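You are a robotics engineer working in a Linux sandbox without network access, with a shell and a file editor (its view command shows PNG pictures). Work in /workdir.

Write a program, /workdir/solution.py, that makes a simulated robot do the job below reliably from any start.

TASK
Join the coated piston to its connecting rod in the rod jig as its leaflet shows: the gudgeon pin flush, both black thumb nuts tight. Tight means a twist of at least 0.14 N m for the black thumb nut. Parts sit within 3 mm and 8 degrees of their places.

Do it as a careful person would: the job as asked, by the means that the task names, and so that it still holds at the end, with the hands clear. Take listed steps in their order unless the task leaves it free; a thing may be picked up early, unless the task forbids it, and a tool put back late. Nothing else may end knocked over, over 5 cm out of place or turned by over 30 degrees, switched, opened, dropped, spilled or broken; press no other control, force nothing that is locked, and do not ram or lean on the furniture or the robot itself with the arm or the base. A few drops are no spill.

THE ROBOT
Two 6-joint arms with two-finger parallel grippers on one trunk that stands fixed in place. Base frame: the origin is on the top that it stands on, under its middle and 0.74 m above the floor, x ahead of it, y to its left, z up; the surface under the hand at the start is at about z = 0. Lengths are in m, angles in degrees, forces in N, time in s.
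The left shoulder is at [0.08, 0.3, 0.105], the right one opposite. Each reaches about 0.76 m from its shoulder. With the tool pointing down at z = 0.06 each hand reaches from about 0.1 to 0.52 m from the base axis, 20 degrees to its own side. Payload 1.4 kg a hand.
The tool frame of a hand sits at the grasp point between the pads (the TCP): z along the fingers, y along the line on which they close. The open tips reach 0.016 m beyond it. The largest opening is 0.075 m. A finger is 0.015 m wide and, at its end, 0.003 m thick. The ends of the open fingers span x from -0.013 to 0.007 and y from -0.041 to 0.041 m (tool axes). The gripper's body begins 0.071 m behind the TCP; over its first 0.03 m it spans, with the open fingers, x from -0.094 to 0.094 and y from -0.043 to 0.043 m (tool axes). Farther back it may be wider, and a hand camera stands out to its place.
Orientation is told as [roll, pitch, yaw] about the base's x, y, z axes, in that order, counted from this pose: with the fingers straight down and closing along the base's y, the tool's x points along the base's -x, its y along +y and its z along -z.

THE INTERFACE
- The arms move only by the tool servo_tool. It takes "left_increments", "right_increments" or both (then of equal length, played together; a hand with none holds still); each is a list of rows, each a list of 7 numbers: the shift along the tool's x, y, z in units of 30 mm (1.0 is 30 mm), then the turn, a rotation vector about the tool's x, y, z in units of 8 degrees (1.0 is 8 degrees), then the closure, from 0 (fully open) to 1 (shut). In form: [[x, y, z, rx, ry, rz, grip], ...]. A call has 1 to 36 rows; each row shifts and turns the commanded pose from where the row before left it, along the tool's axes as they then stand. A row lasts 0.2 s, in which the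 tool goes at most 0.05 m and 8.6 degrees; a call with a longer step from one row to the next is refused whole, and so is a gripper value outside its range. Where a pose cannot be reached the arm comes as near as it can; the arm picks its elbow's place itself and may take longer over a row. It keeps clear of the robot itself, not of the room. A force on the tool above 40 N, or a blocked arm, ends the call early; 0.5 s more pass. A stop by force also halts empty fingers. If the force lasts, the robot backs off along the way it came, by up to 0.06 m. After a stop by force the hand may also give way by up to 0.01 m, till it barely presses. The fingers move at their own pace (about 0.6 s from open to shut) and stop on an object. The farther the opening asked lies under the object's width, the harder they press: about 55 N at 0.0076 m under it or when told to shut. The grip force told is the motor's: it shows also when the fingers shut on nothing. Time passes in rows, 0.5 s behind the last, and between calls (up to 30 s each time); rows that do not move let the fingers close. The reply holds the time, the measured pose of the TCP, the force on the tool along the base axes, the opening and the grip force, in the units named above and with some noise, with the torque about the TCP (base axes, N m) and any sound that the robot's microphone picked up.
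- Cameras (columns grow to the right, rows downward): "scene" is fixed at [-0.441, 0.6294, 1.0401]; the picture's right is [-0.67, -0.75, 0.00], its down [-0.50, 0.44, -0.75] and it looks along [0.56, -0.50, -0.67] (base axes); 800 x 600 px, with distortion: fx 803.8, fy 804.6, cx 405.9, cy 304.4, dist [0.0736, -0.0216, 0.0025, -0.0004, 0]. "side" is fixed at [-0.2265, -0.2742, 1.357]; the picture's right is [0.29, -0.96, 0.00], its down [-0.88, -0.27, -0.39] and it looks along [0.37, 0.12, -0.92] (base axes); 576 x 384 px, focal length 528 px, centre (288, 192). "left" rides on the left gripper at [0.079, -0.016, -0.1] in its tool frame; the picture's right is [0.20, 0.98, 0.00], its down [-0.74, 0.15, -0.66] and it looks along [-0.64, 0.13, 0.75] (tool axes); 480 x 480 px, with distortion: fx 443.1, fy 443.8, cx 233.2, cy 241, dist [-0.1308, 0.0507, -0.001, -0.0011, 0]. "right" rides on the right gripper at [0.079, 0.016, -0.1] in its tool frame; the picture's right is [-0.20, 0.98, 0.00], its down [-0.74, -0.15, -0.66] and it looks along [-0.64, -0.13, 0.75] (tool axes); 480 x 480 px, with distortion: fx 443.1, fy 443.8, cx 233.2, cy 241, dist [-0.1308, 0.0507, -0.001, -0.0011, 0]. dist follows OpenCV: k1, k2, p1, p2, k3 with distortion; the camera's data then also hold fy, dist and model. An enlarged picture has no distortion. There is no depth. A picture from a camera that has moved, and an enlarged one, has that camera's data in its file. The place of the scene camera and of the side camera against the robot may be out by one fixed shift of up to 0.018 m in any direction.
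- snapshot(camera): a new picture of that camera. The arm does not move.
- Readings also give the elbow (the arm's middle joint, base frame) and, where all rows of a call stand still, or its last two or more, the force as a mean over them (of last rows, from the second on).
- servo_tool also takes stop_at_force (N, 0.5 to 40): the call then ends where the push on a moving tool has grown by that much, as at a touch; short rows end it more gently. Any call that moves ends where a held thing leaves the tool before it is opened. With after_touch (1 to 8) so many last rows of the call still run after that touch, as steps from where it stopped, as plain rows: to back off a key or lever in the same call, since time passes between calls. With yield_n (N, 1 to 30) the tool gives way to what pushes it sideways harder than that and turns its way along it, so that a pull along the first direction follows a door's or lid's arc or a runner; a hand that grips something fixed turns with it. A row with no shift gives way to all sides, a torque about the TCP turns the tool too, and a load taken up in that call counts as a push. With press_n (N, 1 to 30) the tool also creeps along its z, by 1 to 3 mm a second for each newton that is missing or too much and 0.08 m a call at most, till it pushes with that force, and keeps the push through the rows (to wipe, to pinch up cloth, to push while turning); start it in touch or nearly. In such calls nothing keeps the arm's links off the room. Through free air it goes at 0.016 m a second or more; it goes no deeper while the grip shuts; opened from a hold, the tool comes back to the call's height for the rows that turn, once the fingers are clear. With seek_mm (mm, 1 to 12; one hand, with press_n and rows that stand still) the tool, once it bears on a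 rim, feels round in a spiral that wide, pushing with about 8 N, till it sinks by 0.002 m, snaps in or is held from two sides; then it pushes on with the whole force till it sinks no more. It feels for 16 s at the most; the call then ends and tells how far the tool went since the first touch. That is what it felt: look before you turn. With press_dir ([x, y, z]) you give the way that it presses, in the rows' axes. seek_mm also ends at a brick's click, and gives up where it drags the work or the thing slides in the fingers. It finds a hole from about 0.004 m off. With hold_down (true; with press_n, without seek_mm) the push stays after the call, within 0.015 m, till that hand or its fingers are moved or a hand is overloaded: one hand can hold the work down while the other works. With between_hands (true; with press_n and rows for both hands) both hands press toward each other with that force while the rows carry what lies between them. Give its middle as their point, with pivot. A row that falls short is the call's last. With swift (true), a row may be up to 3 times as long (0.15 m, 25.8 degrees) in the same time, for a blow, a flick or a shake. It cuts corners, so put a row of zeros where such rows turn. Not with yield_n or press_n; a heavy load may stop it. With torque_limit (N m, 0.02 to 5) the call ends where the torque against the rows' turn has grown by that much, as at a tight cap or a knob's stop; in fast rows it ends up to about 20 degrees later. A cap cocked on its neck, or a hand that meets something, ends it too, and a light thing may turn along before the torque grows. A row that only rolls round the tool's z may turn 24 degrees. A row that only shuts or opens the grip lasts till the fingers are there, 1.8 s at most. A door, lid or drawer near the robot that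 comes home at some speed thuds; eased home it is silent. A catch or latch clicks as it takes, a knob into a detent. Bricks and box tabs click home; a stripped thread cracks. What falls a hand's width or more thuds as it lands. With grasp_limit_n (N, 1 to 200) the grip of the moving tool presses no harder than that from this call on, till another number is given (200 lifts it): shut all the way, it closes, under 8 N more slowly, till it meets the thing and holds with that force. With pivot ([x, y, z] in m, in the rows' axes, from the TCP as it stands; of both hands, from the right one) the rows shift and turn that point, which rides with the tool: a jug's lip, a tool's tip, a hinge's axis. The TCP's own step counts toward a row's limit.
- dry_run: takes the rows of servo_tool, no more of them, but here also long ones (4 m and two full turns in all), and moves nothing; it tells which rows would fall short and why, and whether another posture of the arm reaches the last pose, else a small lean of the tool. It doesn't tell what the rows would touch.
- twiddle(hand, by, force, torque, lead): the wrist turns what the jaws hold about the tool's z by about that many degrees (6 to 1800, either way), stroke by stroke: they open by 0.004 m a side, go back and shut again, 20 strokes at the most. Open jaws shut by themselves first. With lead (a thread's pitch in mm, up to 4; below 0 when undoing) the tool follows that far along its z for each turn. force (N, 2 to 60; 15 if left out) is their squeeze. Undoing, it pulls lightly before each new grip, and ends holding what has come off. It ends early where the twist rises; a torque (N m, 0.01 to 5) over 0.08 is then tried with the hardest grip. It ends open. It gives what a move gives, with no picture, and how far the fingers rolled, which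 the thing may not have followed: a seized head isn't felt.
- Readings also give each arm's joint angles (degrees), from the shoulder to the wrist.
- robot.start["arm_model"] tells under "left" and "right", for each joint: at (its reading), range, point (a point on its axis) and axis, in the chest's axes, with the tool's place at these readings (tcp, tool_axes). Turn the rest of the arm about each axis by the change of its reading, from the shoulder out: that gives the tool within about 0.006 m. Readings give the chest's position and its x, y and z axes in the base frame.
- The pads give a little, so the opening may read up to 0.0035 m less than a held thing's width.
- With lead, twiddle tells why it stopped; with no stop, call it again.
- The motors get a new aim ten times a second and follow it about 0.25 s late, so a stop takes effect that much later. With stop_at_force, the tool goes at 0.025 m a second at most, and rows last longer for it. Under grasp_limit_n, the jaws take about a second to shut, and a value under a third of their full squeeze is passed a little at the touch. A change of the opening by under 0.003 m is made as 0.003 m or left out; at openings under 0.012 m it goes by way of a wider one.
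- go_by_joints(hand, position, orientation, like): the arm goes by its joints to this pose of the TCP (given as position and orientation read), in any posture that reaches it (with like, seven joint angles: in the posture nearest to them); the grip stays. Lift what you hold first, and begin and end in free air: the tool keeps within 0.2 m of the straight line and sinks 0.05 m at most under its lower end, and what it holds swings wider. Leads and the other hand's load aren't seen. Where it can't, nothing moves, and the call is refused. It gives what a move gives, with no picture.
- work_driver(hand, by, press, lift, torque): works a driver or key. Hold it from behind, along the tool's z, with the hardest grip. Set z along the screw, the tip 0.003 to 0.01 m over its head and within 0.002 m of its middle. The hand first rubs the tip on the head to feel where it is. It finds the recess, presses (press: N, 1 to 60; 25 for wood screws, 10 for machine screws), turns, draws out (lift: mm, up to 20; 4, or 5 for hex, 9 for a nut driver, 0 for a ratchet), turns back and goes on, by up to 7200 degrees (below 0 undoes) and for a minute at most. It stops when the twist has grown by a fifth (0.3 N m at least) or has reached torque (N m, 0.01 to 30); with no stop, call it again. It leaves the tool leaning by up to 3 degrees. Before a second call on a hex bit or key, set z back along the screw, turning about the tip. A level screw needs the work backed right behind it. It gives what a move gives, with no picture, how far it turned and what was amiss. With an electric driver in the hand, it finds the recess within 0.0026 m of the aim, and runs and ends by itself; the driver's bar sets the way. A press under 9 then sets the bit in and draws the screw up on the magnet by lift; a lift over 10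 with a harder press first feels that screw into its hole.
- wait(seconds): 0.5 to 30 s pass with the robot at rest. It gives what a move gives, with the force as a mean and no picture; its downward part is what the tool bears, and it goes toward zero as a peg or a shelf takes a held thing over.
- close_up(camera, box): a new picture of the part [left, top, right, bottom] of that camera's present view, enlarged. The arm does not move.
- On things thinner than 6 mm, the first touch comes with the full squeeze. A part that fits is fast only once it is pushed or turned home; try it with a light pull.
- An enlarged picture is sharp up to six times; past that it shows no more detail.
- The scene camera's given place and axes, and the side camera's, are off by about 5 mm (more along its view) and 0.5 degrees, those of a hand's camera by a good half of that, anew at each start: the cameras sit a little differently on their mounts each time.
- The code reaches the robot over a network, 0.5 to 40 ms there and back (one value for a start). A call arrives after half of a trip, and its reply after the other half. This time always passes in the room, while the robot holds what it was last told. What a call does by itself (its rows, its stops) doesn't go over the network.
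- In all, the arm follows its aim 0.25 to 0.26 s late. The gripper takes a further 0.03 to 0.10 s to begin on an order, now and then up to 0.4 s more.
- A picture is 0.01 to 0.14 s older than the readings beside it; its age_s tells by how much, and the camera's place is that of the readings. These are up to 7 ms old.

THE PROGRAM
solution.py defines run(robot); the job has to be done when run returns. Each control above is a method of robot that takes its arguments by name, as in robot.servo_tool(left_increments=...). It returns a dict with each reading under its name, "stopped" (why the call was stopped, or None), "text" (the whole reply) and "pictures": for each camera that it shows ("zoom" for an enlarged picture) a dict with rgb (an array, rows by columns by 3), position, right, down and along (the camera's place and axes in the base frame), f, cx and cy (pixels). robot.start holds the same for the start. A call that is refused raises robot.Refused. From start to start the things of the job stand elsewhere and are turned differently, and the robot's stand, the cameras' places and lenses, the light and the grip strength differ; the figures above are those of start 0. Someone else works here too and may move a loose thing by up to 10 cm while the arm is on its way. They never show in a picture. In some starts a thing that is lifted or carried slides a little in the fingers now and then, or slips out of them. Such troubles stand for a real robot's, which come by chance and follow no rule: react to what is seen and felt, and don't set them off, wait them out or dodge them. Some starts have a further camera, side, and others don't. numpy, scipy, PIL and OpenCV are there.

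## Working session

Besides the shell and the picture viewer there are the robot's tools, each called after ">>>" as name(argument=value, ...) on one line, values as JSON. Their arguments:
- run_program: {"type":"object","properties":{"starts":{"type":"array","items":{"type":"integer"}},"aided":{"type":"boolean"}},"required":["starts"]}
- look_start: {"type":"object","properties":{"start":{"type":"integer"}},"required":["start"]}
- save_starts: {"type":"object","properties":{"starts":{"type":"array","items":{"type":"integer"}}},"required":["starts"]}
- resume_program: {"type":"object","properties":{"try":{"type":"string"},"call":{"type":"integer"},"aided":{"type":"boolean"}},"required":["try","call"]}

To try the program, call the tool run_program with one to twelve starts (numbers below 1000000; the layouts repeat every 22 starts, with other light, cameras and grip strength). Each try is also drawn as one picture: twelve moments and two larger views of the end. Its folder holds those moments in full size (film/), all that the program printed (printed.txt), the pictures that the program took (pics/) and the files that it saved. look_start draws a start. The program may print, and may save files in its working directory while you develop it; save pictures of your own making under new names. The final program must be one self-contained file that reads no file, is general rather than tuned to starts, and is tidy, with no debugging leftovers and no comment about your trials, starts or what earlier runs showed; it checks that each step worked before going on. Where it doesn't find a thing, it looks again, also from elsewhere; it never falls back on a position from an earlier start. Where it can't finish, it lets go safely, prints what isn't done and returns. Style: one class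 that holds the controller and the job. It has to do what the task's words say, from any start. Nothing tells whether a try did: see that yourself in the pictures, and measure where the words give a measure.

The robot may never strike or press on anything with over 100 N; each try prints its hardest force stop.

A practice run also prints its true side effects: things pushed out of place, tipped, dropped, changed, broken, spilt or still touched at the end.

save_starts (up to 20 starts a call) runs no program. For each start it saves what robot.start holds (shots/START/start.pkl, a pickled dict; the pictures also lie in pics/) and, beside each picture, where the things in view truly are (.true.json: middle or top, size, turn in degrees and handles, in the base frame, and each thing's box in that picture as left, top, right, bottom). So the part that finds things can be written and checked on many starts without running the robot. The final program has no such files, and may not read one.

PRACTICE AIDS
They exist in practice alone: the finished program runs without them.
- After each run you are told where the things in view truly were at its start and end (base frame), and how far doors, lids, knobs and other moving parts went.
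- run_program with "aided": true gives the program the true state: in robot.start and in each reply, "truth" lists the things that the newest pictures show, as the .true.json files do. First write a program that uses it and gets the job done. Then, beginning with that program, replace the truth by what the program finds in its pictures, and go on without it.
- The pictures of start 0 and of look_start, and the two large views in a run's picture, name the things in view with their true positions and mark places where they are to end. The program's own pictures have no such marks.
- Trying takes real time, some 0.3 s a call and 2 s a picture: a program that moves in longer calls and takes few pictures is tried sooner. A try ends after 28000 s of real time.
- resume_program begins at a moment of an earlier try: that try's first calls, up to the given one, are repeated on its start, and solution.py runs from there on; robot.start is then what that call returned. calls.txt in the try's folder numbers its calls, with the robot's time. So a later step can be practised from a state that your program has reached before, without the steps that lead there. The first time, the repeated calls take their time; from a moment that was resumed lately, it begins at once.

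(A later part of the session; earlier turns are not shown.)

>>> run_program(starts=[526654,593890,37057,802638,614875,538961,553636,845106,24089,502271,750473,891692])

```text
start 526654: the program ran to its end; ended at 2089 s after 1374 calls; force stops 0; side effects: none; picture: runs/050_start526654/film.png
truly, at the start (base frame, m): 
truly, at the end (base frame, m): crown guard middle [0.345, -0.21, 0.016], turned 113.0 degrees; coated piston middle [0.345, -0.21, 0.034], turned 179.0 degrees; connecting rod middle [0.345, -0.21, 0.086], turned -180.0 degrees; gudgeon pin middle [0.345, -0.21, 0.04], turned 179.0 degrees; bearing shell middle [0.346, -0.211, 0.103], turned 0.0 degrees; shell keeper middle [0.346, -0.211, 0.112], turned -180.0 degrees; bearing shell middle [0.346, -0.21, 0.123], turned -180.0 degrees; rod cap middle [0.346, -0.211, 0.125], turned 0.0 degrees; black thumb nut middle [0.318, -0.21, 0.14], turned -74.0 degrees; black thumb nut middle [0.374, -0.21, 0.139], turned -178.0 degrees; narrow bright piston middle [0.327, 0.28, 0.02], turned -130.0 degrees; wide bright piston middle [0.245, 0.28, 0.023], turned -65.0 degrees; wide bright piston middle [0.327, 0.185, 0.023], turned 10.0 degrees; narrow bright piston middle [0.245, 0.185, 0.02], turned -20.0 degrees; ribbed parts rest middle [0.265, -0.41, 0.005], turned -90.0 degrees; marking pallet middle [0.345, 0.46, 0.045], turned -90.0 degrees
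The piston is on its rod: the pin is flush and both nuts are tight.
cpu 303

start 593890: the program ran to its end; ended at 2328 s after 1534 calls; force stops 0; side effects: none; picture: runs/050_start593890/film.png
truly, at the start (base frame, m): 
truly, at the end (base frame, m): crown guard middle [0.345, -0.111, 0.016], turned -154.0 degrees; coated piston middle [0.345, -0.11, 0.034], turned 180.0 degrees; connecting rod middle [0.345, -0.111, 0.086], turned 180.0 degrees; gudgeon pin middle [0.346, -0.11, 0.04], turned 179.0 degrees; bearing shell middle [0.344, -0.111, 0.103], turned -180.0 degrees; shell keeper middle [0.344, -0.111, 0.112], turned -180.0 degrees; bearing shell middle [0.344, -0.111, 0.123], turned 0.0 degrees; rod cap middle [0.343, -0.111, 0.125], turned 0.0 degrees; black thumb nut middle [0.315, -0.111, 0.139], turned 174.0 degrees; black thumb nut middle [0.371, -0.111, 0.14], turned 165.0 degrees; wide bright piston middle [0.327, 0.285, 0.023], turned 10.0 degrees; narrow bright piston middle [0.245, 0.285, 0.02], turned -20.0 degrees; narrow bright piston middle [0.327, 0.38, 0.02], turned -130.0 degrees; wide bright piston middle [0.245, 0.38, 0.023], turned -65.0 degrees; ribbed parts rest middle [0.271, -0.338, 0.005], turned -87.0 degrees; steel piston pin middle [0.322, -0.58, 0.167], turned 0.0 degrees
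The piston is on its rod: the pin is flush and both nuts are tight.
cpu 357

start 37057: the program ran to its end; ended at 2294 s after 1650 calls; force stops 0; side effects: none; picture: runs/050_start37057/film.png
truly, at the start (base frame, m): 
truly, at the end (base frame, m): crown guard middle [0.345, -0.11, 0.016], turned -77.0 degrees; coated piston middle [0.345, -0.11, 0.034], turned 179.0 degrees; connecting rod middle [0.345, -0.11, 0.086], turned -180.0 degrees; gudgeon pin middle [0.345, -0.11, 0.04], turned -1.0 degrees; bearing shell middle [0.345, -0.11, 0.103], turned -180.0 degrees; shell keeper middle [0.345, -0.11, 0.112], turned -180.0 degrees; bearing shell middle [0.345, -0.11, 0.123], turned -180.0 degrees; rod cap middle [0.345, -0.11, 0.125], turned 0.0 degrees; black thumb nut middle [0.317, -0.11, 0.14], turned 99.0 degrees; black thumb nut middle [0.373, -0.11, 0.14], turned 128.0 degrees; wide bright piston middle [0.327, 0.285, 0.023], turned 10.0 degrees; narrow bright piston middle [0.245, 0.285, 0.02], turned -20.0 degrees; narrow bright piston middle [0.327, 0.38, 0.02], turned -130.0 degrees; wide bright piston middle [0.245, 0.38, 0.023], turned -65.0 degrees; ribbed parts rest middle [0.265, -0.31, 0.005], turned -90.0 degrees; steel piston pin middle [0.322, -0.58, 0.167], turned 0.0 degrees
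The piston is on its rod: the pin is flush and both nuts are tight.
cpu 313

start 802638: the program ran to its end; ended at 2306 s after 1534 calls; force stops 0; side effects: none; picture: runs/050_start802638/film.png
truly, at the start (base frame, m): 
truly, at the end (base frame, m): crown guard middle [0.295, -0.16, 0.016], turned -16.0 degrees; coated piston middle [0.295, -0.16, 0.034], turned 180.0 degrees; connecting rod middle [0.295, -0.16, 0.086], turned -180.0 degrees; gudgeon pin middle [0.295, -0.16, 0.04], turned 180.0 degrees; bearing shell middle [0.296, -0.16, 0.103], turned 0.0 degrees; shell keeper middle [0.296, -0.16, 0.112], turned 1.0 degrees; bearing shell middle [0.296, -0.16, 0.123], turned -180.0 degrees; rod cap middle [0.296, -0.16, 0.125], turned -180.0 degrees; black thumb nut middle [0.324, -0.16, 0.139], turned -16.0 degrees; black thumb nut middle [0.268, -0.16, 0.14], turned -177.0 degrees; narrow bright piston middle [0.277, 0.33, 0.02], turned -130.0 degrees; wide bright piston middle [0.277, 0.235, 0.023], turned 10.0 degrees; wide bright piston middle [0.195, 0.33, 0.023], turned -65.0 degrees; mask plate middle [0.407, 0.272, 0.013], turned -90.0 degrees; narrow bright piston middle [0.195, 0.235, 0.02], turned -20.0 degrees; ribbed parts rest middle [0.215, -0.36, 0.005], turned -90.0 degrees
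At the cup: the hand was held up on its way to the cup.
At the lower shell: the shell is not where it was.
At the journal: the spool is not where it was.
The piston is on its rod: the pin is flush and both nuts are tight.
cpu 363

start 614875: the program ran to its end; ended at 2253 s after 1510 calls; force stops 0; side effects: none; picture: runs/050_start614875/film.png
truly, at the start (base frame, m): 
truly, at the end (base frame, m): crown guard middle [0.295, -0.11, 0.016], turned -106.0 degrees; coated piston middle [0.295, -0.11, 0.034], turned 179.0 degrees; connecting rod middle [0.295, -0.11, 0.086], turned -179.0 degrees; gudgeon pin middle [0.295, -0.109, 0.04], turned 179.0 degrees; bearing shell middle [0.296, -0.11, 0.103], turned -179.0 degrees; shell keeper middle [0.296, -0.111, 0.112], turned 0.0 degrees; bearing shell middle [0.295, -0.11, 0.123], turned 180.0 degrees; rod cap middle [0.295, -0.11, 0.125], turned 180.0 degrees; black thumb nut middle [0.324, -0.11, 0.139], turned 180.0 degrees; black thumb nut middle [0.268, -0.11, 0.14], turned 100.0 degrees; wide bright piston middle [0.277, 0.285, 0.023], turned 10.0 degrees; narrow bright piston middle [0.195, 0.285, 0.02], turned -20.0 degrees; mask plate middle [0.407, 0.322, 0.013], turned -90.0 degrees; ribbed parts rest middle [0.215, -0.31, 0.005], turned -90.0 degrees; steel piston pin middle [0.346, -0.58, 0.167], turned 0.0 degrees; steel piston pin middle [0.272, -0.58, 0.167], turned 0.0 degrees
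At the gudgeon pin: the pin is not where it was.
The piston is on its rod: the pin is flush and both nuts are tight.
cpu 369

start 538961: the program ran to its end; ended at 1497 s after 1040 calls; force stops 0; side effects: none; picture: runs/050_start538961/film.png
truly, at the start (base frame, m): 
truly, at the end (base frame, m): crown guard middle [0.344, -0.21, 0.016], turned 71.0 degrees; coated piston middle [0.344, -0.21, 0.034], turned 2.0 degrees; connecting rod middle [0.345, -0.21, 0.086], turned -180.0 degrees; gudgeon pin middle [0.344, -0.21, 0.04], turned -179.0 degrees; bearing shell middle [0.346, -0.21, 0.103], turned -180.0 degrees; shell keeper middle [0.346, -0.21, 0.113], turned 0.0 degrees; bearing shell middle [0.346, -0.209, 0.123], turned -1.0 degrees; rod cap middle [0.159, -0.318, 0.011], turned -106.0 degrees; black thumb nut middle [0.381, -0.49, 0.01], turned -96.0 degrees; black thumb nut middle [0.442, -0.466, 0.01], turned -145.0 degrees; narrow bright piston middle [0.327, 0.28, 0.02], turned -130.0 degrees; wide bright piston middle [0.245, 0.28, 0.023], turned -65.0 degrees; wide bright piston middle [0.327, 0.185, 0.023], turned 10.0 degrees; narrow bright piston middle [0.245, 0.185, 0.02], turned -20.0 degrees; ribbed parts rest middle [0.265, -0.41, 0.005], turned -90.0 degrees; marking pallet middle [0.345, 0.46, 0.045], turned -90.0 degrees
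At the cap: the cap does not lie as it seemed to.
At the cap: no way was found to take the cap.
At the cap: the cap does not lie as it seemed to.
At the cap: no way was found to take the cap.
At the cap: the cap does not lie as it seemed to.
At the cap: no way was found to take the cap.
At the cap: the cap does not lie as it seemed to.
At the cap: no way was found to take the cap.
At the cap: the cap does not lie as it seemed to.
Not done: cap, near nut, far nut, gudgeon pin.
cpu 266

start 553636: the program ran to its end; ended at 2872 s after 2072 calls; force stops 0; side effects: none; picture: runs/050_start553636/film.png
truly, at the start (base frame, m): 
truly, at the end (base frame, m): crown guard middle [0.296, -0.06, 0.016], turned 91.0 degrees; coated piston middle [0.296, -0.06, 0.034], turned 179.0 degrees; connecting rod middle [0.295, -0.06, 0.086], turned -180.0 degrees; gudgeon pin middle [0.295, -0.06, 0.04], turned 180.0 degrees; bearing shell middle [0.294, -0.06, 0.103], turned 0.0 degrees; shell keeper middle [0.294, -0.06, 0.112], turned -179.0 degrees; bearing shell middle [0.294, -0.06, 0.123], turned -180.0 degrees; rod cap middle [0.294, -0.06, 0.125], turned 180.0 degrees; black thumb nut middle [0.266, -0.06, 0.139], turned 15.0 degrees; black thumb nut middle [0.322, -0.06, 0.14], turned 75.0 degrees; wide bright piston middle [0.277, 0.335, 0.023], turned 10.0 degrees; steel piston pin middle [0.272, -0.53, 0.167], turned 0.0 degrees; steel piston pin middle [0.346, -0.53, 0.167], turned 0.0 degrees; narrow bright piston middle [0.195, 0.335, 0.02], turned -20.0 degrees; ribbed parts rest middle [0.215, -0.26, 0.005], turned -90.0 degrees; grey pin tray middle [0.29, -0.55, 0.143], turned 0.0 degrees
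At the rod: the rod did not go in.
At the rod: the rod has jammed.
At the piston: the left hand found no way.
The piston is on its rod: the pin is flush and both nuts are tight.
cpu 419

start 845106: the program ran to its end; ended at 2585 s after 1759 calls; force stops 0; side effects: none; picture: runs/050_start845106/film.png
truly, at the start (base frame, m): 
truly, at the end (base frame, m): crown guard middle [0.345, -0.11, 0.016], turned -10.0 degrees; coated piston middle [0.346, -0.11, 0.034], turned 0.0 degrees; connecting rod middle [0.345, -0.111, 0.086], turned 180.0 degrees; gudgeon pin middle [0.346, -0.111, 0.04], turned 0.0 degrees; bearing shell middle [0.344, -0.111, 0.103], turned 0.0 degrees; shell keeper middle [0.344, -0.111, 0.112], turned 0.0 degrees; bearing shell middle [0.344, -0.111, 0.123], turned 180.0 degrees; rod cap middle [0.344, -0.111, 0.125], turned 0.0 degrees; black thumb nut middle [0.372, -0.111, 0.14], turned 56.0 degrees; black thumb nut middle [0.316, -0.111, 0.139], turned 97.0 degrees; wide bright piston middle [0.327, 0.285, 0.023], turned 10.0 degrees; narrow bright piston middle [0.245, 0.285, 0.02], turned -20.0 degrees; wide bright piston middle [0.245, 0.38, 0.023], turned -65.0 degrees; ribbed parts rest middle [0.265, -0.31, 0.005], turned -90.0 degrees; steel piston pin middle [0.322, -0.58, 0.167], turned 0.0 degrees; mask plate middle [0.457, 0.322, 0.013], turned -90.0 degrees
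At the cup: the shell is not in the hand.
The piston is on its rod: the pin is flush and both nuts are tight.
cpu 401

start 24089: the program ran to its end; ended at 2175 s after 1379 calls; force stops 0; side effects: none; picture: runs/050_start24089/film.png
truly, at the start (base frame, m): 
truly, at the end (base frame, m): crown guard middle [0.345, -0.21, 0.016], turned -116.0 degrees; coated piston middle [0.345, -0.21, 0.034], turned 0.0 degrees; connecting rod middle [0.345, -0.21, 0.086], turned -179.0 degrees; gudgeon pin middle [0.344, -0.21, 0.04], turned 0.0 degrees; bearing shell middle [0.346, -0.21, 0.103], turned -179.0 degrees; shell keeper middle [0.346, -0.21, 0.112], turned 1.0 degrees; bearing shell middle [0.346, -0.21, 0.123], turned -179.0 degrees; rod cap middle [0.346, -0.21, 0.125], turned -179.0 degrees; black thumb nut middle [0.319, -0.21, 0.14], turned -103.0 degrees; black thumb nut middle [0.374, -0.21, 0.139], turned -12.0 degrees; wide bright piston middle [0.245, 0.28, 0.023], turned -65.0 degrees; narrow bright piston middle [0.327, 0.28, 0.02], turned -130.0 degrees; wide bright piston middle [0.327, 0.185, 0.023], turned 10.0 degrees; narrow bright piston middle [0.245, 0.185, 0.02], turned -20.0 degrees; ribbed parts rest middle [0.265, -0.41, 0.005], turned -90.0 degrees; marking pallet middle [0.345, 0.46, 0.045], turned -90.0 degrees
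At the piston: the piston is not where it was.
At the gudgeon pin: the pin is not where it was.
The piston is on its rod: the pin is flush and both nuts are tight.
cpu 366

start 502271: the program ran to its end; ended at 2213 s after 1547 calls; force stops 0; side effects: none; picture: runs/050_start502271/film.png
truly, at the start (base frame, m): 
truly, at the end (base frame, m): crown guard middle [0.295, -0.06, 0.015], turned 109.0 degrees; coated piston middle [0.295, -0.06, 0.033], turned 180.0 degrees; connecting rod middle [0.295, -0.06, 0.086], turned -179.0 degrees; gudgeon pin middle [0.296, -0.06, 0.04], turned 0.0 degrees; bearing shell middle [0.294, -0.06, 0.103], turned 1.0 degrees; shell keeper middle [0.294, -0.06, 0.112], turned 1.0 degrees; bearing shell middle [0.294, -0.06, 0.123], turned -179.0 degrees; rod cap middle [0.293, -0.06, 0.125], turned -180.0 degrees; black thumb nut middle [0.266, -0.06, 0.139], turned -165.0 degrees; black thumb nut middle [0.322, -0.06, 0.14], turned -27.0 degrees; wide bright piston middle [0.277, 0.335, 0.023], turned 10.0 degrees; steel piston pin middle [0.272, -0.53, 0.167], turned 0.0 degrees; steel piston pin middle [0.346, -0.53, 0.167], turned 0.0 degrees; narrow bright piston middle [0.195, 0.335, 0.02], turned -20.0 degrees; narrow bright piston middle [0.277, 0.43, 0.02], turned -130.0 degrees; ribbed parts rest middle [0.215, -0.26, 0.005], turned -90.0 degrees
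The piston is on its rod: the pin is flush and both nuts are tight.
cpu 340

start 750473: the program ran to its end; ended at 1655 s after 970 calls; force stops 0; side effects: none; picture: runs/050_start750473/film.png
truly, at the start (base frame, m): 
truly, at the end (base frame, m): 
At the gudgeon pin: the pin does not lie as it seemed to.
At the gudgeon pin: the gudgeon pin did not go home.
At the rod: the rod does not sit right.
At the rod: the rod is not where it was.
At the rod: the rod is not where it was.
At the rod: the rod is not where it was.
At the rod: the rod is not where it was.
At the rod: the rod is not where it was.
At the rod: the rod is not where it was.
At the rod: a rod was not found.
At the rod: the rod is not where it was.
Not done: gudgeon pin, lower shell, journal, upper shell, cap, near nut, far nut.
cpu 292

start 891692: the program ran to its end; ended at 2307 s after 1579 calls; force stops 0; side effects: none; picture: runs/050_start891692/film.png
truly, at the start (base frame, m): 
truly, at the end (base frame, m): crown guard middle [0.295, -0.06, 0.016], turned -150.0 degrees; coated piston middle [0.295, -0.06, 0.034], turned 0.0 degrees; connecting rod middle [0.295, -0.06, 0.086], turned 180.0 degrees; gudgeon pin middle [0.295, -0.06, 0.04], turned 0.0 degrees; bearing shell middle [0.296, -0.061, 0.103], turned 0.0 degrees; shell keeper middle [0.296, -0.062, 0.113], turned -180.0 degrees; bearing shell middle [0.296, -0.061, 0.123], turned 180.0 degrees; rod cap middle [0.295, -0.061, 0.125], turned 179.0 degrees; black thumb nut middle [0.324, -0.061, 0.139], turned -61.0 degrees; black thumb nut middle [0.268, -0.06, 0.14], turned 127.0 degrees; wide bright piston middle [0.277, 0.335, 0.023], turned 10.0 degrees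; steel piston pin middle [0.346, -0.53, 0.167], turned 0.0 degrees; steel piston pin middle [0.272, -0.53, 0.167], turned 0.0 degrees; narrow bright piston middle [0.195, 0.335, 0.02], turned -20.0 degrees; narrow bright piston middle [0.277, 0.43, 0.02], turned -130.0 degrees; grey pin tray middle [0.29, -0.55, 0.143], turned 0.0 degrees
At the piston: the piston is not where it was.
At the gudgeon pin: the pin does not lie as it seemed to.
The piston is on its rod: the pin is flush and both nuts are tight.
cpu 377
```

```bash
cd /workdir; L=runs/050_start750473/log.txt; n=$(grep -n "STEP rod" $L | head -1 | cut -d: -f1); tail -n +$((n-12)) $L | cut -c1-185 | head -210
```

```text
  settle True 1 1.2 -> [ 0.75 -0.18 -0.25 |-0.33  0.27 -1.11] F [-1.4, -0.3, -2.4]
  #152 l [-0.32  0.39  4.87 | 0.40 -0.29  1.15]  jig 69/491 0.4 rod 63/526 0.1
  #153 r [-0.37  0.25  4.87 | 0.29 -0.28  1.56]  jig 64/573 0.0 cup 71/37 0.2 pis 48/271 0.7 rod 52/325 0.4
  settle True 3 4.1 -> [ 0.14 -0.28 -0.14 |-0.41  0.12 -1.44] F [-1.1, 0.9, -1.7]
  #154 l [-0.05  0.46  1.07 | 0.59 -0.17  1.38]  jig 68/501 0.3 rod 63/525 0.2
  #155 r [ 0.60 -0.19  1.20 | 0.55 -0.18 -0.93]  jig 64/580 0.0 cup 70/37 0.4 pis 58/264 2.5 rod 52/305 0.3
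 through
  grip left 67.0 -> 67.2 0.0
  #156 l [ 0.99 -1.27  0.49 | 0.05 -0.36  0.00]  jig 63/255 2.5 rod 66/376 3.0
  #157 r [ 0.88 -0.48  0.34 |-0.24 -0.30 -1.87]  jig 64/611 0.0 cup 69/42 0.5 pis 56/252 1.0 rod 53/372 1.2
  #158 l [ 0.74 -0.35  0.30 |-0.11 -0.21 -1.83]  jig 63/255 0.1 rod 67/374 0.4
  #159 r [ 0.76 -0.37  0.30 |-0.21 -0.24 -1.98]  jig 66/605 0.0 cup 68/43 0.5 pis 56/250 0.4 rod 53/369 0.1
STEP rod True t 515.8 
     cup         [ 0.40 -0.06  0.08 | 0.03  0.06  0.39]
     piston      [-0.22  0.50 -0.14 | 0.05  0.03  1.96]
     rod         [ 0.53  0.17  0.16 |-0.16 -0.21 -0.02]
CHECKPOINT rod call 376 t 515.8 cpu 84
 open_up pin right 12.9 room 2.0 16s
PICK pin gudgeon pin right 18.0 at [ 151.02 -379.54    8.25] tilts [3, 29] tcp [-5.35 18.    9.27] z [ 0.5   0.   -0.87] x [ 0. -1. -0.] way [0. 1. 0.] cpu 102
  grip right 26.0 -> 26.3 0.0
  #160 r   pin 55/222 7.8
  settle True 1 4.5 -> [ 1.42  0.27 -0.15 | 0.45  0.22  0.29] F [-1.7, 2.1, -0.8]
  #161 r   pin 53/216 3.4
TROUBLE the pin does not lie as it seemed to
REGROUP gudgeon pin
regrouped; missing []
 open_up pin right 12.9 room 2.0 16s
PICK pin gudgeon pin right 17.4 at [ 150.32 -379.22    8.18] tilts [7, 29] tcp [-5.35 18.    9.27] z [ 0.5   0.   -0.87] x [ 0. -1. -0.] way [0. 1. 0.] cpu 121
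  grip right 26.0 -> 26.3 0.0
  #162 r   pin 57/223 1.4
  settle True 0 1.9 -> [ 1.49 -0.41  1.03 |-0.06 -0.33 -0.05] F [-0.2, -2.1, -1.2]
  #163 r   pin 63/231 2.8
  settle True 2 2.9 -> [ 0.19  0.07  0.01 |-0.28 -0.16  0.48] F [1.8, -0.5, -2.3]
  #164 r   pin 62/224 1.8
  settle False 1 1.3 -> [-2.15  0.39 -2.17 |-0.07  1.13 -0.23] F [-2.3, -1.6, -0.1]
  settle True 1 3.1 -> [-0.48 -0.19  0.40 |-0.57 -0.07 -0.21] F [0.8, -0.8, -1.4]
  grip right 0.0 -> 15.1 37.9
  #165 r   pin 64/202 1.3
  #166 r [-0.62 60.20 -2.83 |-1.95  0.29 -0.60]  jig 72/184 1.8 pin 70/95 4.1
  bearings #167 l True  jig 57/377 4.4 
 watcher True az 94 el 11 d 402
  #168 r [-0.12 60.59 -2.42 |-1.86  0.19 -0.76]  jig 71/190 0.2 pin 70/96 0.5
  #169 l [-0.83 59.91 -2.28 |-0.47  0.21  0.96]  jig 66/869 0.6 cup 56/69 1.2 pis 42/387 8.9 rod 54/60 2.3 pin 81/169 8.7
  #170 r [ 0.51 53.85 -0.41 |-0.51 -0.05 -0.08]  jig 54/341 1.6 pin 65/60 2.2
  #171 l [ 0.60 54.00 -0.73 |-0.50 -0.06  0.30]  jig 67/877 0.4 cup 61/88 0.4 pis 43/507 1.6 rod 52/77 1.2 pin 78/174 1.2
  bearings #172 l True  jig 55/505 4.1 
 watcher True az 43 el 47 d 300
  #173 r [ 0.98 53.62 -0.35 |-0.64 -0.21  0.27]  jig 50/345 0.3 pin 67/57 0.6
  #174 l [ 0.52 54.71 -0.81 |-0.02 -0.21  1.28]  jig 61/477 1.7 cup 72/108 3.6 pis 63/457 0.9 pin 62/124 6.6
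 thread piston 48.20000000000001
  settle True 2 4.2 -> [ 0.72 -0.77 -0.29 | 0.25  0.72  0.14] F [-0.2, -1.5, -1.6]
  #175 r [-0.63 51.31  0.13 |-0.28 -0.63 -0.13]  jig 53/347 0.4 pin 63/50 0.9
  #176 l [-0.77 51.31  0.18 |-0.28 -0.61 -0.05]  jig 61/502 0.1 cup 56/165 2.7 pis 62/486 0.3 rod 52/73 1.3 pin 56/128 0.7
  settle True 1 1.8 -> [-0.23 -0.13 -0.04 | 0.31  0.58  0.35] F [1.3, 0.5, -1.6]
  #177 r [ 0.16 49.91  0.27 |-0.30 -0.67 -0.38]  jig 52/346 0.3 pin 66/41 1.3
  #178 l [ 0.18 49.97  0.24 |-0.32 -0.69 -0.35]  jig 61/516 0.1 cup 54/165 0.5 pis 63/485 0.1 rod 57/88 0.9 pin 57/129 1.0
  settle True 3 4.2 -> [-0.53  0.03 -0.10 | 0.47  0.02  0.81] F [0.2, 0.0, -1.7]
  #179 r [ 0.39 45.89  0.04 |-0.43 -0.01 -0.74]  jig 49/348 0.3
  #180 l [-0.77 45.92 -0.81 |-0.04  0.10 -1.12]  jig 59/546 0.5 cup 55/164 1.0 pis 63/486 0.3 rod 62/121 1.7 pin* 60/53 11.6
 through
  settle True 1 4.2 -> [-0.07 -1.01  0.34 | 0.81 -0.38  0.81] F [0.1, -0.2, -0.7]
  #181 r [-0.04 42.67 -0.34 |-0.75  0.34 -0.86]  jig 46/423 0.4 rod 52/73 1.3
  #182 l [-0.92 42.80 -0.82 |-0.63  0.56 -0.52]  jig 60/564 0.2 cup 55/167 0.2 pis 62/503 0.3 rod 64/151 1.6 pin 65/32 19.1
  settle True 6 4.2 -> [ 0.38 -0.35  0.72 | 0.92 -1.09  0.79] F [0.1, 1.9, -2.0]
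  #183 r [ 0.33 39.93 -1.31 |-0.91  1.01 -0.67]  jig 44/487 1.2 rod 51/170 1.5
  #184 l [-0.49 40.05 -1.13 |-0.48  0.93  0.08]  jig 60/578 0.5 cup 55/163 0.4 pis 59/476 1.1 rod 64/174 1.0 pin 52/37 10.1
  settle False 8 4.2 -> [ 0.56 -0.65  1.15 | 0.89 -1.26  0.20] F [0.5, 1.7, -1.5]
  #185 r [-0.98 37.02 -1.08 |-0.88  1.30  0.03]  jig 45/524 0.4 pis 74/59 3.0 rod 51/231 0.5
  #186 l [-1.31 37.17 -1.57 |-0.71  1.76  0.17]  jig 61/561 0.2 cup 57/164 0.4 pis 63/517 0.2 rod 63/220 1.2 pin 56/22 13.2
  settle False 8 4.6 -> [ 0.89 -0.38  0.98 | 0.74 -1.75  0.27] F [-0.1, 0.2, -1.8]
  #187 r [-1.14 33.11 -1.36 |-0.74  1.73  0.35]  jig 44/528 0.4 pis 74/117 1.0 rod 49/338 0.6
  #188 l [ 0.05 27.47 -0.31 | 0.92  1.89 -0.82]  jig 55/559 0.2 cup 54/168 0.5 pis 63/543 0.7 rod 64/228 1.1 pin 55/22 13.0
  settle True 8 4.2 -> [ 0.03 -1.21  0.59 |-0.04 -1.81  0.97] F [-0.8, 0.4, -1.6]
  #189 r [-0.06 25.68 -0.38 | 0.04  1.79 -1.69]  jig 47/517 0.3 pis 71/131 1.2 rod 45/427 1.0
  #190 l [-0.02 25.78  0.13 |-0.13  2.67 -2.41]  jig 60/582 0.3 cup 57/159 0.7 pis 60/557 0.5 rod 61/296 0.4 pin 53/33 10.7
  settle False 8 4.4 -> [-0.86 -3.54 -0.13 |-0.09 -2.46  0.80] F [-3.0, 1.7, -1.4]
  SHOVE [-0.42  0.07  0.37  1.71 -1.08  0.01] left [-0.03 -2.33 -0.27 |-0.25  0.07 -0.57] F [0.1, 0.1, -1.5]
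  #191 r [ 0.39 25.48 -0.14 | 0.11  0.08 -0.25]  jig 46/526 1.2 pis 71/158 1.0 rod 49/398 0.5
  #192 l [ 1.09 26.31  3.14 | 1.18  1.04 -0.21]  jig 62/612 0.1 cup 59/163 0.7 pis 62/565 0.2 rod 61/304 0.4 pin 48/35 12.4
  settle False 7 5.3 -> [-1.31 -4.88 -3.47 |-0.27 -0.04  0.03] F [-3.6, 1.5, -0.5]
  SHOVE [-0.42  0.07  0.37  1.66 -1.05  0.06] left [-1.08 -4.66 -3.81 |-1.26  0.69 -0.06] F [-2.2, 0.8, -0.7]
  settle False 8 3.3 -> [-0.97 -0.34 -3.74 | 0.51  1.22 -0.32] F [-0.3, -0.9, 1.0]
  #193 r [ 0.41 26.29  3.59 |-0.42 -0.99  0.21]  jig 45/566 0.7 pis 68/131 1.3 rod 49/365 1.1
  #194 l [ 1.19 23.31  4.09 | 0.45 -1.10 -0.39]  jig 62/648 0.1 cup 69/122 0.6 pis 59/544 1.0 rod 60/307 0.8 pin 54/35 4.9
  settle False 3 5.4 -> [-1.47 -3.24 -4.42 | 0.16  1.36  0.39] F [-2.9, 3.0, 0.8]
  SHOVE [-0.85  0.14  0.74  3.27 -2.04  0.16] left [-1.44 -2.60 -4.40 |-0.92  1.24  0.28] F [-3.4, -1.0, -1.4]
  settle False 8 3.8 -> [-0.72  1.25 -3.53 | 0.53  2.27 -0.15] F [0.9, 1.5, -0.1]
  #195 r [ 0.68 23.34  4.42 |-0.54 -2.31 -0.24]  jig 44/546 0.5 pis 67/119 0.7 rod 50/326 0.5
  #196 l [ 0.60 22.94  2.57 |-1.14 -2.57 -1.11]  jig 63/661 0.1 cup 61/132 0.7 pis 59/513 0.8 rod 58/336 0.7 pin 52/33 5.5
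  settle False 1 3.7 -> [-0.04 -2.97 -1.74 | 0.72  2.04  0.94] F [-2.9, 1.1, 0.0]
  SHOVE [-1.27  0.22  1.13  4.93 -3.09  0.24] left [ 0.02 -1.91 -1.38 |-0.57  0.55  0.52] F [-1.5, 0.1, -0.8]
  #197 r [ 1.36 22.92  2.02 | 0.48 -0.62 -1.35]  jig 47/557 0.5 pis 67/164 1.7 rod 49/416 1.4
  #198 l [ 1.61 23.06  2.70 | 0.53 -0.77 -1.60]  jig 62/633 0.0 cup 73/111 0.7 pis 61/548 1.1 rod 57/336 0.8 pin 61/40 6.9
  settle False 1 4.5 -> [-1.66 -3.58 -2.60 |-0.52  0.71  1.34] F [0.0, 3.9, 2.1]
  SHOVE [-1.27  0.22  1.12  4.97 -3.2   0.26] left [-1.97 -3.09 -2.95 |-1.22  0.93  0.57] F [-1.4, 0.2, -0.9]
  settle False 7 4.3 -> [-2.23 -0.27 -3.83 | 0.61  0.51  0.13] F [-3.0, -0.4, -0.2]
  #199 r [ 1.14 23.63  3.20 |-0.61 -0.55 -1.12]  jig 45/523 0.6 pis 68/141 1.1 rod 50/433 1.1
  #200 l [ 1.02 23.44  3.79 |-0.01 -0.92 -0.15]  jig 61/663 0.4 cup 69/119 1.5 pis 62/531 0.6 rod 58/327 0.6 pin 55/39 6.1
  settle False 3 6.1 -> [-2.38 -2.89 -4.61 |-0.39  0.75  0.28] F [-3.2, 0.1, 0.6]
  SHOVE [-1.69  0.29  1.49  6.61 -4.22  0.42] left [-2.29 -2.45 -4.89 |-0.82  1.15  0.27] F [-2.4, -0.7, 1.5]
  #201 r [ 1.37 23.38  3.59 | 0.88 -1.14 -0.24]  jig 46/531 0.4 pis 68/161 1.0 rod 49/441 0.8
  #202 l [ 1.24 23.49  4.02 | 0.81 -0.98 -0.26]  jig 62/639 0.1 cup 68/114 0.8 pis 64/525 0.3 rod 59/341 0.3 pin 55/38 1.2
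  settle False 3 5.5 -> [-1.74 -3.94 -4.25 |-0.44  0.89  0.29] F [-3.2, 1.3, -0.2]
  SHOVE [-1.69  0.29  1.49  6.6  -4.24  0.41] left [-1.45 -3.01 -4.66 |-1.30  1.20  0.28] F [-2.0, -3.4, -0.6]
  settle False 1 5.3 -> [-0.30  1.87 -4.90 |-0.68  1.76  0.21] F [-1.9, -3.4, 0.0]
  #203 r [ 1.13 23.17  4.12 | 0.57 -1.73 -0.21]  jig 46/537 0.3 pis 68/159 0.3 rod 51/427 0.4
  #204 l [ 1.14 23.24  4.07 | 0.50 -1.60 -0.30]  jig 60/647 0.1 cup 68/116 0.2 pis 63/522 0.2 rod 58/335 0.2 pin 54/36 0.7
  settle False 2 6.0 -> [-0.80 -3.74 -5.16 |-0.37  1.54  0.31] F [-2.4, 2.4, 1.0]
  SHOVE [-2.11  0.36  1.87  8.2  -5.29  0.52] left [-1.18 -3.47 -5.27 |-0.38  1.52  0.34] F [-3.7, 1.0, 0.0]
  settle False 1 4.7 -> [-2.54  0.74 -3.46 |-0.42  1.45  0.15] F [-0.3, 1.0, -0.4]
  #205 r [ 1.16 23.15  4.09 | 0.31 -1.50 -0.51]  jig 45/531 0.6 pis 60/163 0.6 rod 50/435 0.3
  #206 l [ 2.30 23.11  3.57 |-0.09 -2.45 -0.92]  jig 61/644 0.1 cup 69/118 0.5 pis 63/521 0.7 rod 59/337 0.3 pin* 63/42 9.3
TROUBLE the gudgeon pin did not go home
REGROUP gudgeon pin
  #207 r   !pin* 38/161 22.3
  settle True 3 4.3 -> [-1.85 -0.32 -0.38 |-0.53  0.15 -0.10] F [-0.3, 0.7, -0.8]
  grip right 22.0 -> 22.1 0.1
  #209 r   pin 52/213 13.4
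  ident pin True 0.5 #211 score 0.60 shown 0.96 colour 0.51 around 0.16 [ 155.48 -376.38   -0.65]
regrouped; missing []
GOOVER
  bearings #212 r True  jig 56/498 1.8 
 watcher True az -159 el 59 d 310
  bearings #213 l True  jig 51/521 3.1 
 watcher True az 164 el 40 d 300
  bearings #215 l True  jig 51/521 0.3 AFTER jig 51/725 0.4 !cup 14/57 0.8 !pis 6/215 2.8
  #216 l [-0.92 -0.10 -0.18 |-0.35 -0.72 -2.57]  jig 50/730 0.2 !cup 14/58 1.5 !pis 6/210 2.0 !rod* 32/377 15.2
  bearings #218 r True  jig 55/497 0.4 AFTER jig 52/648 0.6 !cup 21/60 2.1 !pis 5/247 2.0
  #219 r [-0.91 -0.10 -0.18 |-0.35 -0.72 -2.56]  jig 55/643 0.4 !cup 23/62 1.3 !pis 6/291 6.6 !rod* 13/381 6.4
  bearings #221 l True  jig 51/522 0.2 AFTER jig 50/728 0.1 !cup 14/54 1.0 !pis 7/208 1.5
  #222 l [-0.91 -0.10 -0.18 |-0.35 -0.72 -2.56]  jig 52/722 0.2 !cup 13/55 2.2 !pis 8/214 1.1 !rod* 31/362 15.5
  bearings #224 r True  jig 56/495 0.4 AFTER jig 55/635 0.0 !cup 22/64 3.5 !pis 5/244 0.1
  #225 r [-0.91 -0.10 -0.17 |-0.35 -0.72 -2.56]  jig 55/634 0.5 !cup 25/64 4.9 !pis 5/251 0.6 !rod* 19/395 7.4
  bearings #226 r True  jig 55/581 3.1 AFTER jig 55/634 0.5 !cup 25/64 4.9 !pis 5/251 0.6 !rod* 19/395 7.4
 watcher True az -157 el 57 d 293
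  bearings #227 l True  jig 53/608 1.3 
 watcher True az 165 el 46 d 270
  bearings #229 l True  jig 54/609 0.5 AFTER jig 57/632 0.6 !cup 20/55 2.5 !pis 8/210 2.3
  #230 l [-0.91 -0.10 -0.18 |-0.35 -0.72 -2.56]  jig 54/633 0.4 !cup 22/56 2.8 !pis 8/204 4.9 !rod* 33/343 15.4
  bearings #232 r True  jig 57/584 1.2 AFTER jig 55/666 0.5 !cup 15/53 0.4 !pis 6/224 0.7
  #233 r [-0.91 -0.10 -0.18 |-0.35 -0.72 -2.56]  jig 56/671 0.6 !cup 18/51 3.4 !pis 6/245 4.1 !rod* 18/435 8.8
TROUBLE the rod does not sit right
REGROUP rod
  bearings #234 r True  jig 57/406 4.4 AFTER jig 56/671 0.6 !cup 18/51 3.4 !pis 6/245 4.1 !rod* 18/435 8.8
 watcher True az -178 el 31 d 261
  bearings #235 l True  jig 56/436 2.3 
 watcher True az -177 el 58 d 322
  bearings #237 l True  jig 57/434 1.0 AFTER jig 58/567 0.9 !cup 35/78 4.6 !pis 11/276 3.1
  #238 l [-0.91 -0.10 -0.18 |-0.36 -0.72 -2.56]  jig 60/565 1.0 !cup 34/79 5.6 !pis 10/286 1.8 !rod* 33/321 11.4
  bearings #240 r True  jig 59/393 1.0 AFTER jig 57/483 0.6 !cup 5/71 0.5 !pis 3/190 0.7
  #241 r [-13.70 -2.06 -1.13 | 1.52 10.41 -2.48]  jig 57/485 0.1 !cup 6/72 1.9 !pis 3/190 0.1 rod* 41/122 8.1
regrouped; missing []
 open_up rod left 14.2 room 2.0 1s
PICK rod rod left 20.3 at [328.26 -96.53  39.54] tilts [44, 45] tcp [ 0.    5.3  92.77] z [ 0.   -0.71 -0.71] x [ 0.    0.71 -0.71] way [0. 0. 1.] cpu 177
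  grip left 71.0 -> 71.1 0.0
  #242 l [-13.70 -2.05 -1.13 | 1.52 10.41 -2.48]  jig 66/264 2.2 !rod* 15/402 4.8
TROUBLE the rod is not where it was
REGROUP rod
  bearings #243 r True  jig 55/477 5.4 AFTER jig 66/264 2.2 !rod* 15/402 4.8
 watcher True az -170 el 33 d 311
  bearings #244 l True  jig 55/620 1.0 
 watcher True az 172 el 28 d 232
  bearings #246 l True  jig 57/613 0.5 AFTER jig 56/559 0.1 !cup 12/26 1.1 !pis 30/134 6.4
  #247 l [-14.93  2.64 -3.77 |-4.12  7.47 -6.30]  jig 58/553 0.1 !cup 13/27 1.9 !pis 31/138 7.0 rod* 49/133 12.3
  bearings #249 r True  jig 54/470 0.5 AFTER jig 52/661 0.6 !cup 9/51 3.1 !pis 6/174 4.7
  #250 r [-14.92  2.65 -3.77 |-4.12  7.47 -6.30]  jig 52/665 0.1 !cup 7/47 3.2 !pis 5/176 3.5 !rod* 34/230 7.9
regrouped; missing []
 open_up rod right 14.1 room 2.0 0s
PICK rod rod right 20.2 at [326.32 -90.87  36.96] tilts [45, 49] tcp [-0.   -5.44 92.3 ] z [ 0.    0.77 -0.64] x [-0.   -0.64 -0.77] way [0. 0. 1.] cpu 187
  grip right 71.0 -> 70.6 0.0
  #251 r [-14.92  2.65 -3.76 |-4.12  7.47 -6.29]  jig 61/308 1.7 !rod* 16/445 16.0
TROUBLE the rod is not where it was
REGROUP rod
  bearings #252 r True  jig 60/488 1.5 AFTER jig 61/308 1.7 !rod* 16/445 16.0
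 watcher True az 173 el 21 d 263
  bearings #253 l True  jig 54/530 2.7 
 watcher True az 141 el 58 d 340
  bearings #255 l True  jig 56/551 1.3 AFTER jig 54/818 0.8 !cup 11/76 2.9 !pis 5/273 0.6
  #256 l [-14.91  2.65 -3.76 |-4.12  7.47 -6.29]  jig 53/817 1.0 !cup 20/100 4.9 !pis 5/271 0.6 !rod* 17/439 16.2
  bearings #258 r True  jig 62/501 0.5 AFTER jig 61/631 0.5 !cup 8/63 1.2 !pis 9/183 12.1
  #259 r [-10.85  2.60 -7.97 |-4.63  3.41 -6.60]  jig 61/634 0.4 !cup 8/68 3.9 !pis 4/191 0.9 rod* 46/241 7.8
regrouped; missing []
 open_up rod right 14.1 room 2.0 0s
PICK rod rod left 19.7 at [329.59 -90.68  32.79] tilts [65, 60] tcp [ 0.    5.58 91.33] z [ 0.   -0.87 -0.5 ] x [ 0.    0.5  -0.87] way [0. 0. 1.] cpu 195
  grip left 71.0 -> 71.1 0.1
  #260 l [-10.85  2.60 -7.97 |-4.63  3.41 -6.60]  jig 68/235 2.3 !rod* 22/475 18.1
TROUBLE the rod is not where it was
REGROUP rod
  bearings #261 r True  jig 60/372 2.2 AFTER jig 68/235 2.3 !rod* 22/475 18.1
 watcher True az 168 el 23 d 262
  bearings #262 l True  jig 57/586 3.2 
 watcher True az 34 el 59 d 292
  bearings #264 l True  jig 57/604 0.1 AFTER jig 57/719 0.1 !cup 16/80 3.5 !pis 12/285 0.7
  #265 l [-10.85  2.59 -7.97 |-4.64  3.41 -6.61]  jig 57/717 0.0 !cup 13/80 3.8 !pis 11/293 2.5 !rod* 21/444 17.4
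  bearings #267 r True  jig 59/390 0.5 AFTER jig 56/588 0.4 !cup 10/61 2.5 !pis 8/158 5.3
  #268 r [-11.17 17.60 -7.83 | 3.87  3.64 -10.03]  jig 56/588 0.1 !cup 11/58 2.4 !pis 8/158 5.9 rod* 44/322 9.0
regrouped; missing []
 open_up rod right 14.1 room 2.0 1s
PICK rod rod right 19.5 at [328.74 -77.34  32.91] tilts [68, 64] tcp [-0.   -5.59 90.85] z [ 0.    0.91 -0.42] x [-0.   -0.42 -0.91] way [0. 0. 1.] cpu 205
  grip right 71.0 -> 70.6 0.2
  #269 r [-11.17 17.60 -7.83 | 3.87  3.64 -10.03]  jig 64/288 1.9 !rod* 27/327 10.8
TROUBLE the rod is not where it was
REGROUP rod
  bearings #270 r True  jig 54/467 2.2 AFTER jig 64/288 1.9 !rod* 27/327 10.8
 watcher True az 179 el 25 d 254
  bearings #271 l True  jig 57/609 1.8 
 watcher True az 51 el 55 d 257
  bearings #273 l True  jig 56/628 0.1 AFTER jig 58/742 0.0 !cup 13/82 1.4 !pis 10/314 2.1
  #274 l [-11.17 17.59 -7.84 | 3.87  3.64 -10.03]  jig 58/743 0.1 !cup 17/46 1.5 !pis 11/318 0.2 !rod* 19/492 19.5
  bearings #276 r True  jig 54/453 0.4 AFTER jig 53/606 0.2 !cup 9/63 1.6 !pis 6/107 0.4
```

View /workdir/runs/050_start750473/film.png

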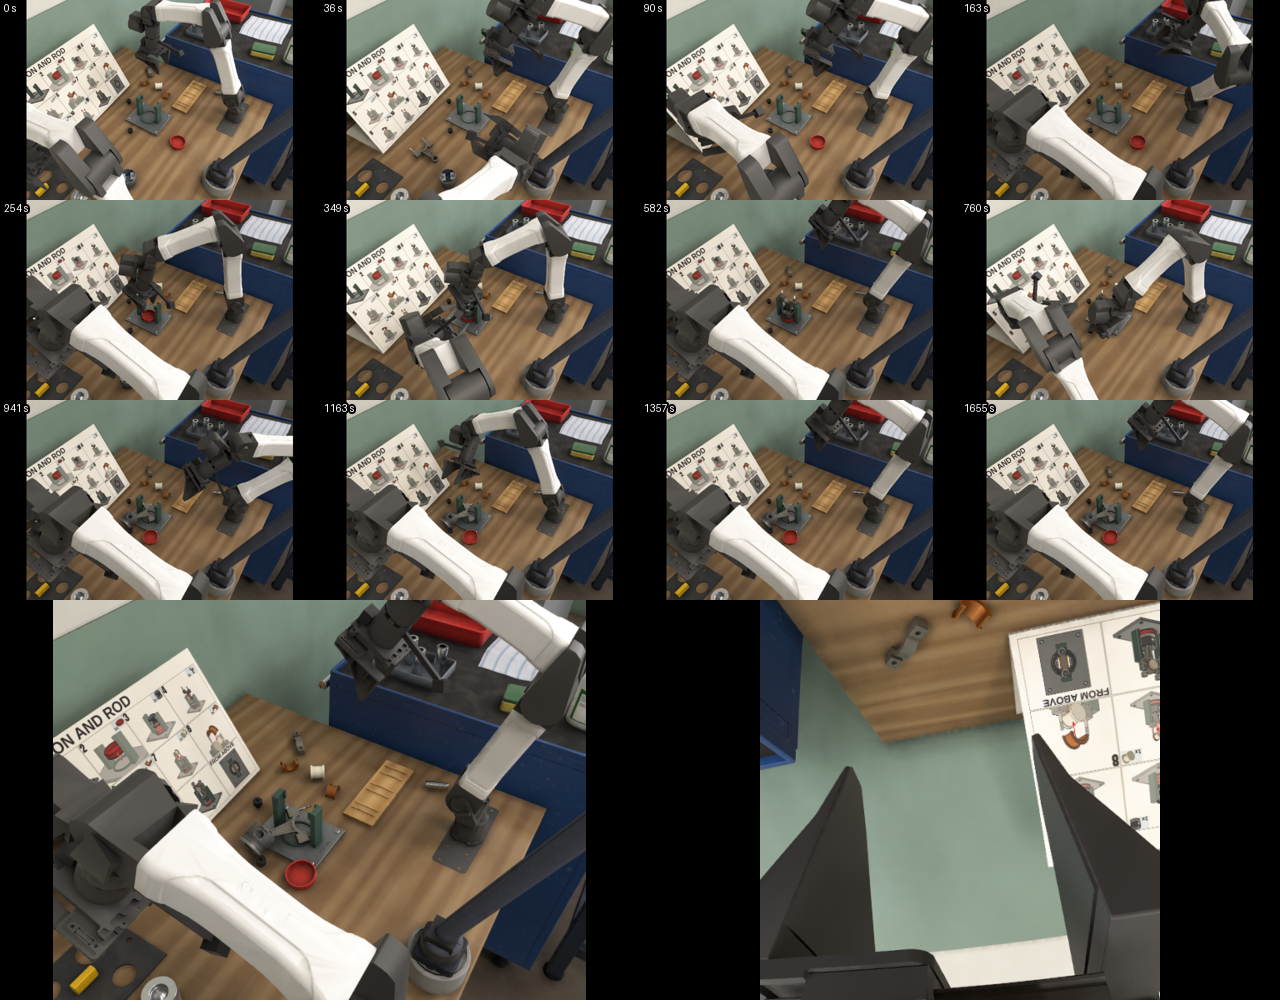

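```bash
cd /workdir; L=runs/050_start538961/log.txt; grep -n "ident cap" $L; n=$(grep -n "STEP upper" $L | head -1 | cut -d: -f1); tail -n +$((n+8)) $L | cut -c1-200 | head -70
```

```text
6:  ident cap True 0.5 #10 score 0.66 shown 1.00 colour 0.58 around 0.41 [ 142.55 -313.49   -1.91]
552:  ident cap False 0.5 #326 score 0.70 shown 0.78 colour 0.85 around 0.00 [ 145.12 -311.58    0.04]
553:  ident cap False 0.5 #327 score 0.69 shown 0.78 colour 0.85 around 0.00 [ 145.11 -311.57    0.06]
554:  ident cap False 0.5 #330 score 0.46 shown 1.00 colour 0.16 around 0.01 [ 265.21 -226.85  -10.46]
555:  ident cap True 0.5 #332 score 0.64 shown 0.99 colour 0.81 around 0.00 [ 140.67 -309.23   -1.08]
589:  ident cap True 0.5 #343 score 0.65 shown 1.00 colour 0.83 around 0.01 [ 140.94 -311.6    -2.42]
623:  ident cap True 0.5 #354 score 0.65 shown 1.00 colour 0.85 around 0.00 [ 145.02 -310.69   -0.68]
637:  ident cap True 0.5 #357 score 0.64 shown 1.00 colour 0.88 around 0.00 [ 145.31 -309.87   -0.43]
CHECKPOINT upper shell call 924 t 1223.9 cpu 187
 open_up cap right 13.1 room 2.0 1s
 open_up cap right 11.5 room 2.0 1s
PICK cap RELAY right 17.7 at [ 144.75 -311.48    0.16] tilts [20, 19] tcp [-29.31   0.    21.91] z [ 0.34 -0.   -0.94] x [ 0.94 -0.    0.34] way None cpu 196
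  grip right 25.8 -> 26.4 0.0
  #324 r   cap 70/304 2.8
TROUBLE the cap does not lie as it seemed to
REGROUP cap
regrouped; missing []
 open_up cap right 13.1 room 2.0 1s
 open_up cap None room 0.7 1s
TROUBLE no way was found to take the cap
REGROUP cap
  ident cap False 0.5 #326 score 0.70 shown 0.78 colour 0.85 around 0.00 [ 145.12 -311.58    0.04]
  ident cap False 0.5 #327 score 0.69 shown 0.78 colour 0.85 around 0.00 [ 145.11 -311.57    0.06]
  ident cap False 0.5 #330 score 0.46 shown 1.00 colour 0.16 around 0.01 [ 265.21 -226.85  -10.46]
  ident cap True 0.5 #332 score 0.64 shown 0.99 colour 0.81 around 0.00 [ 140.67 -309.23   -1.08]
regrouped; missing []
GOOVER
  bearings #333 r True  jig 69/421 3.9 
 watcher True az -176 el 33 d 269
  bearings #334 l True  jig 64/431 2.2 
 watcher True az 163 el 32 d 214
  #335 l [-0.55  0.43 -0.02 |-0.29  1.32 -0.61]  jig 61/305 0.2 pis 59/44 1.6 rod 58/361 0.7 she 65/38 0.7 spo 63/143 0.7 she 69/160 2.9
  #336 r [-0.54  0.39 -0.05 |-0.37  0.48 -0.65]  jig 68/350 0.6 pis 56/65 0.9 rod 68/308 0.5 she 72/57 1.0 spo 66/173 0.4 she 73/243 0.7
  #337 l [-0.54  0.38 -0.06 |-0.37  0.47 -0.65]  jig 61/293 0.1 pis 62/41 0.9 rod 58/353 0.1 she 67/39 0.5 spo 64/143 0.1 she 68/151 0.3
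  #338 r [-0.54  0.37 -0.05 |-0.39  0.41 -0.67]  jig 70/348 0.1 pis 55/66 0.1 rod 69/316 0.0 she 74/60 0.1 spo 67/169 0.2 she 72/243 0.1
  #339 l [-0.56  0.41 -0.11 |-0.34 -1.84 -0.61]  jig 59/305 0.0 pis 67/44 0.5 rod 58/360 0.0 she 72/36 0.4 spo 65/141 0.0 she 69/146 0.5
  #340 r [-0.55  0.42 -0.06 |-0.28 -0.25 -0.63]  jig 69/358 0.1 pis 56/68 0.1 rod 68/320 0.0 she 73/51 0.5 spo 66/169 0.5 she 72/242 1.2
STEP upper shell True t 1305.3 
     cup         [-0.22  0.05  0.16 | 0.08 -0.02  0.17]
     piston      [-1.21  0.29 -0.05 |-0.02  0.06  1.98]
     rod         [-1.58  0.59 -0.13 | 0.14  2.14  0.08]
     gudgeon pin [-0.56  0.04 -0.08 |-0.08 -0.01 -0.03]
     lower shell [ 1.23  0.57 -0.30 |-0.18  1.22  0.35]
     journal     [ 1.14  0.25 -0.13 |-0.23  0.47  0.17]
     upper shell [ 0.62  0.67 -0.16 |-0.15  1.89 -0.54]
CHECKPOINT upper shell call 963 t 1305.3 cpu 211
 open_up cap right 13.1 room 2.0 1s
 open_up cap right 9.8 room 2.0 1s
PICK cap RELAY right 15.1 at [ 140.9  -309.96    0.27] tilts [19, 19] tcp [31.66  0.   21.05] z [-0.34  0.   -0.94] x [-0.94  0.    0.34] way None cpu 218
  grip right 25.8 -> 26.4 0.0
  #341 r   cap 69/305 2.6
TROUBLE the cap does not lie as it seemed to
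REGROUP cap
regrouped; missing []
 open_up cap right 13.1 room 2.0 1s
 open_up cap None room 0.7 1s
TROUBLE no way was found to take the cap
REGROUP cap
  ident cap True 0.5 #343 score 0.65 shown 1.00 colour 0.83 around 0.01 [ 140.94 -311.6    -2.42]
regrouped; missing []
 open_up cap right 13.1 room 2.0 1s
 open_up cap right 10.3 room 2.0 1s
PICK cap RELAY right 15.8 at [ 141.26 -312.91    0.14] tilts [20, 19] tcp [-31.66   0.    21.05] z [ 0.34 -0.   -0.94] x [ 0.94 -0.    0.34] way None cpu 232
  grip right 25.8 -> 26.4 0.3
  #344 r   cap 70/302 2.3
TROUBLE the cap does not lie as it seemed to
REGROUP cap
regrouped; missing []
GOOVER
  bearings #345 r True  jig 72/450 1.7 
 watcher True az -170 el 37 d 233
  bearings #346 l True  jig 62/530 4.1 
 watcher True az 171 el 35 d 283
  #347 l [-0.72  0.47  0.12 |-0.29 -0.61 -0.51]  jig 67/348 0.4 pis 63/65 1.4 rod 63/279 1.0 she 70/33 2.6 spo 61/159 1.9 she 66/186 2.1
  #348 r [-0.45  0.41 -0.02 |-0.21 -0.17 -0.56]  jig 71/449 0.2 pis 61/78 0.3 rod 62/347 0.4 she 75/48 0.8 spo 75/165 0.2 she 77/258 0.5
  #349 l [-0.46  0.41 -0.01 |-0.21  0.05 -0.57]  jig 67/334 0.0 pis 61/54 0.6 rod 63/276 0.1 she 65/42 0.4 spo 68/175 0.3 she 65/183 0.7
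  #350 r [-0.48  0.40 -0.01 |-0.22  0.07 -0.59]  jig 72/443 0.0 pis 59/78 0.5 rod 62/341 0.0 she 73/52 0.4 spo 76/169 0.1 she 77/253 0.2
  #351 l [-0.62  0.48 -0.19 |-0.03 -0.40 -0.54]  jig 67/344 0.1 pis 62/62 0.2 rod 64/277 0.1 she 69/35 0.4 spo 64/178 0.3 she 65/184 1.3
```

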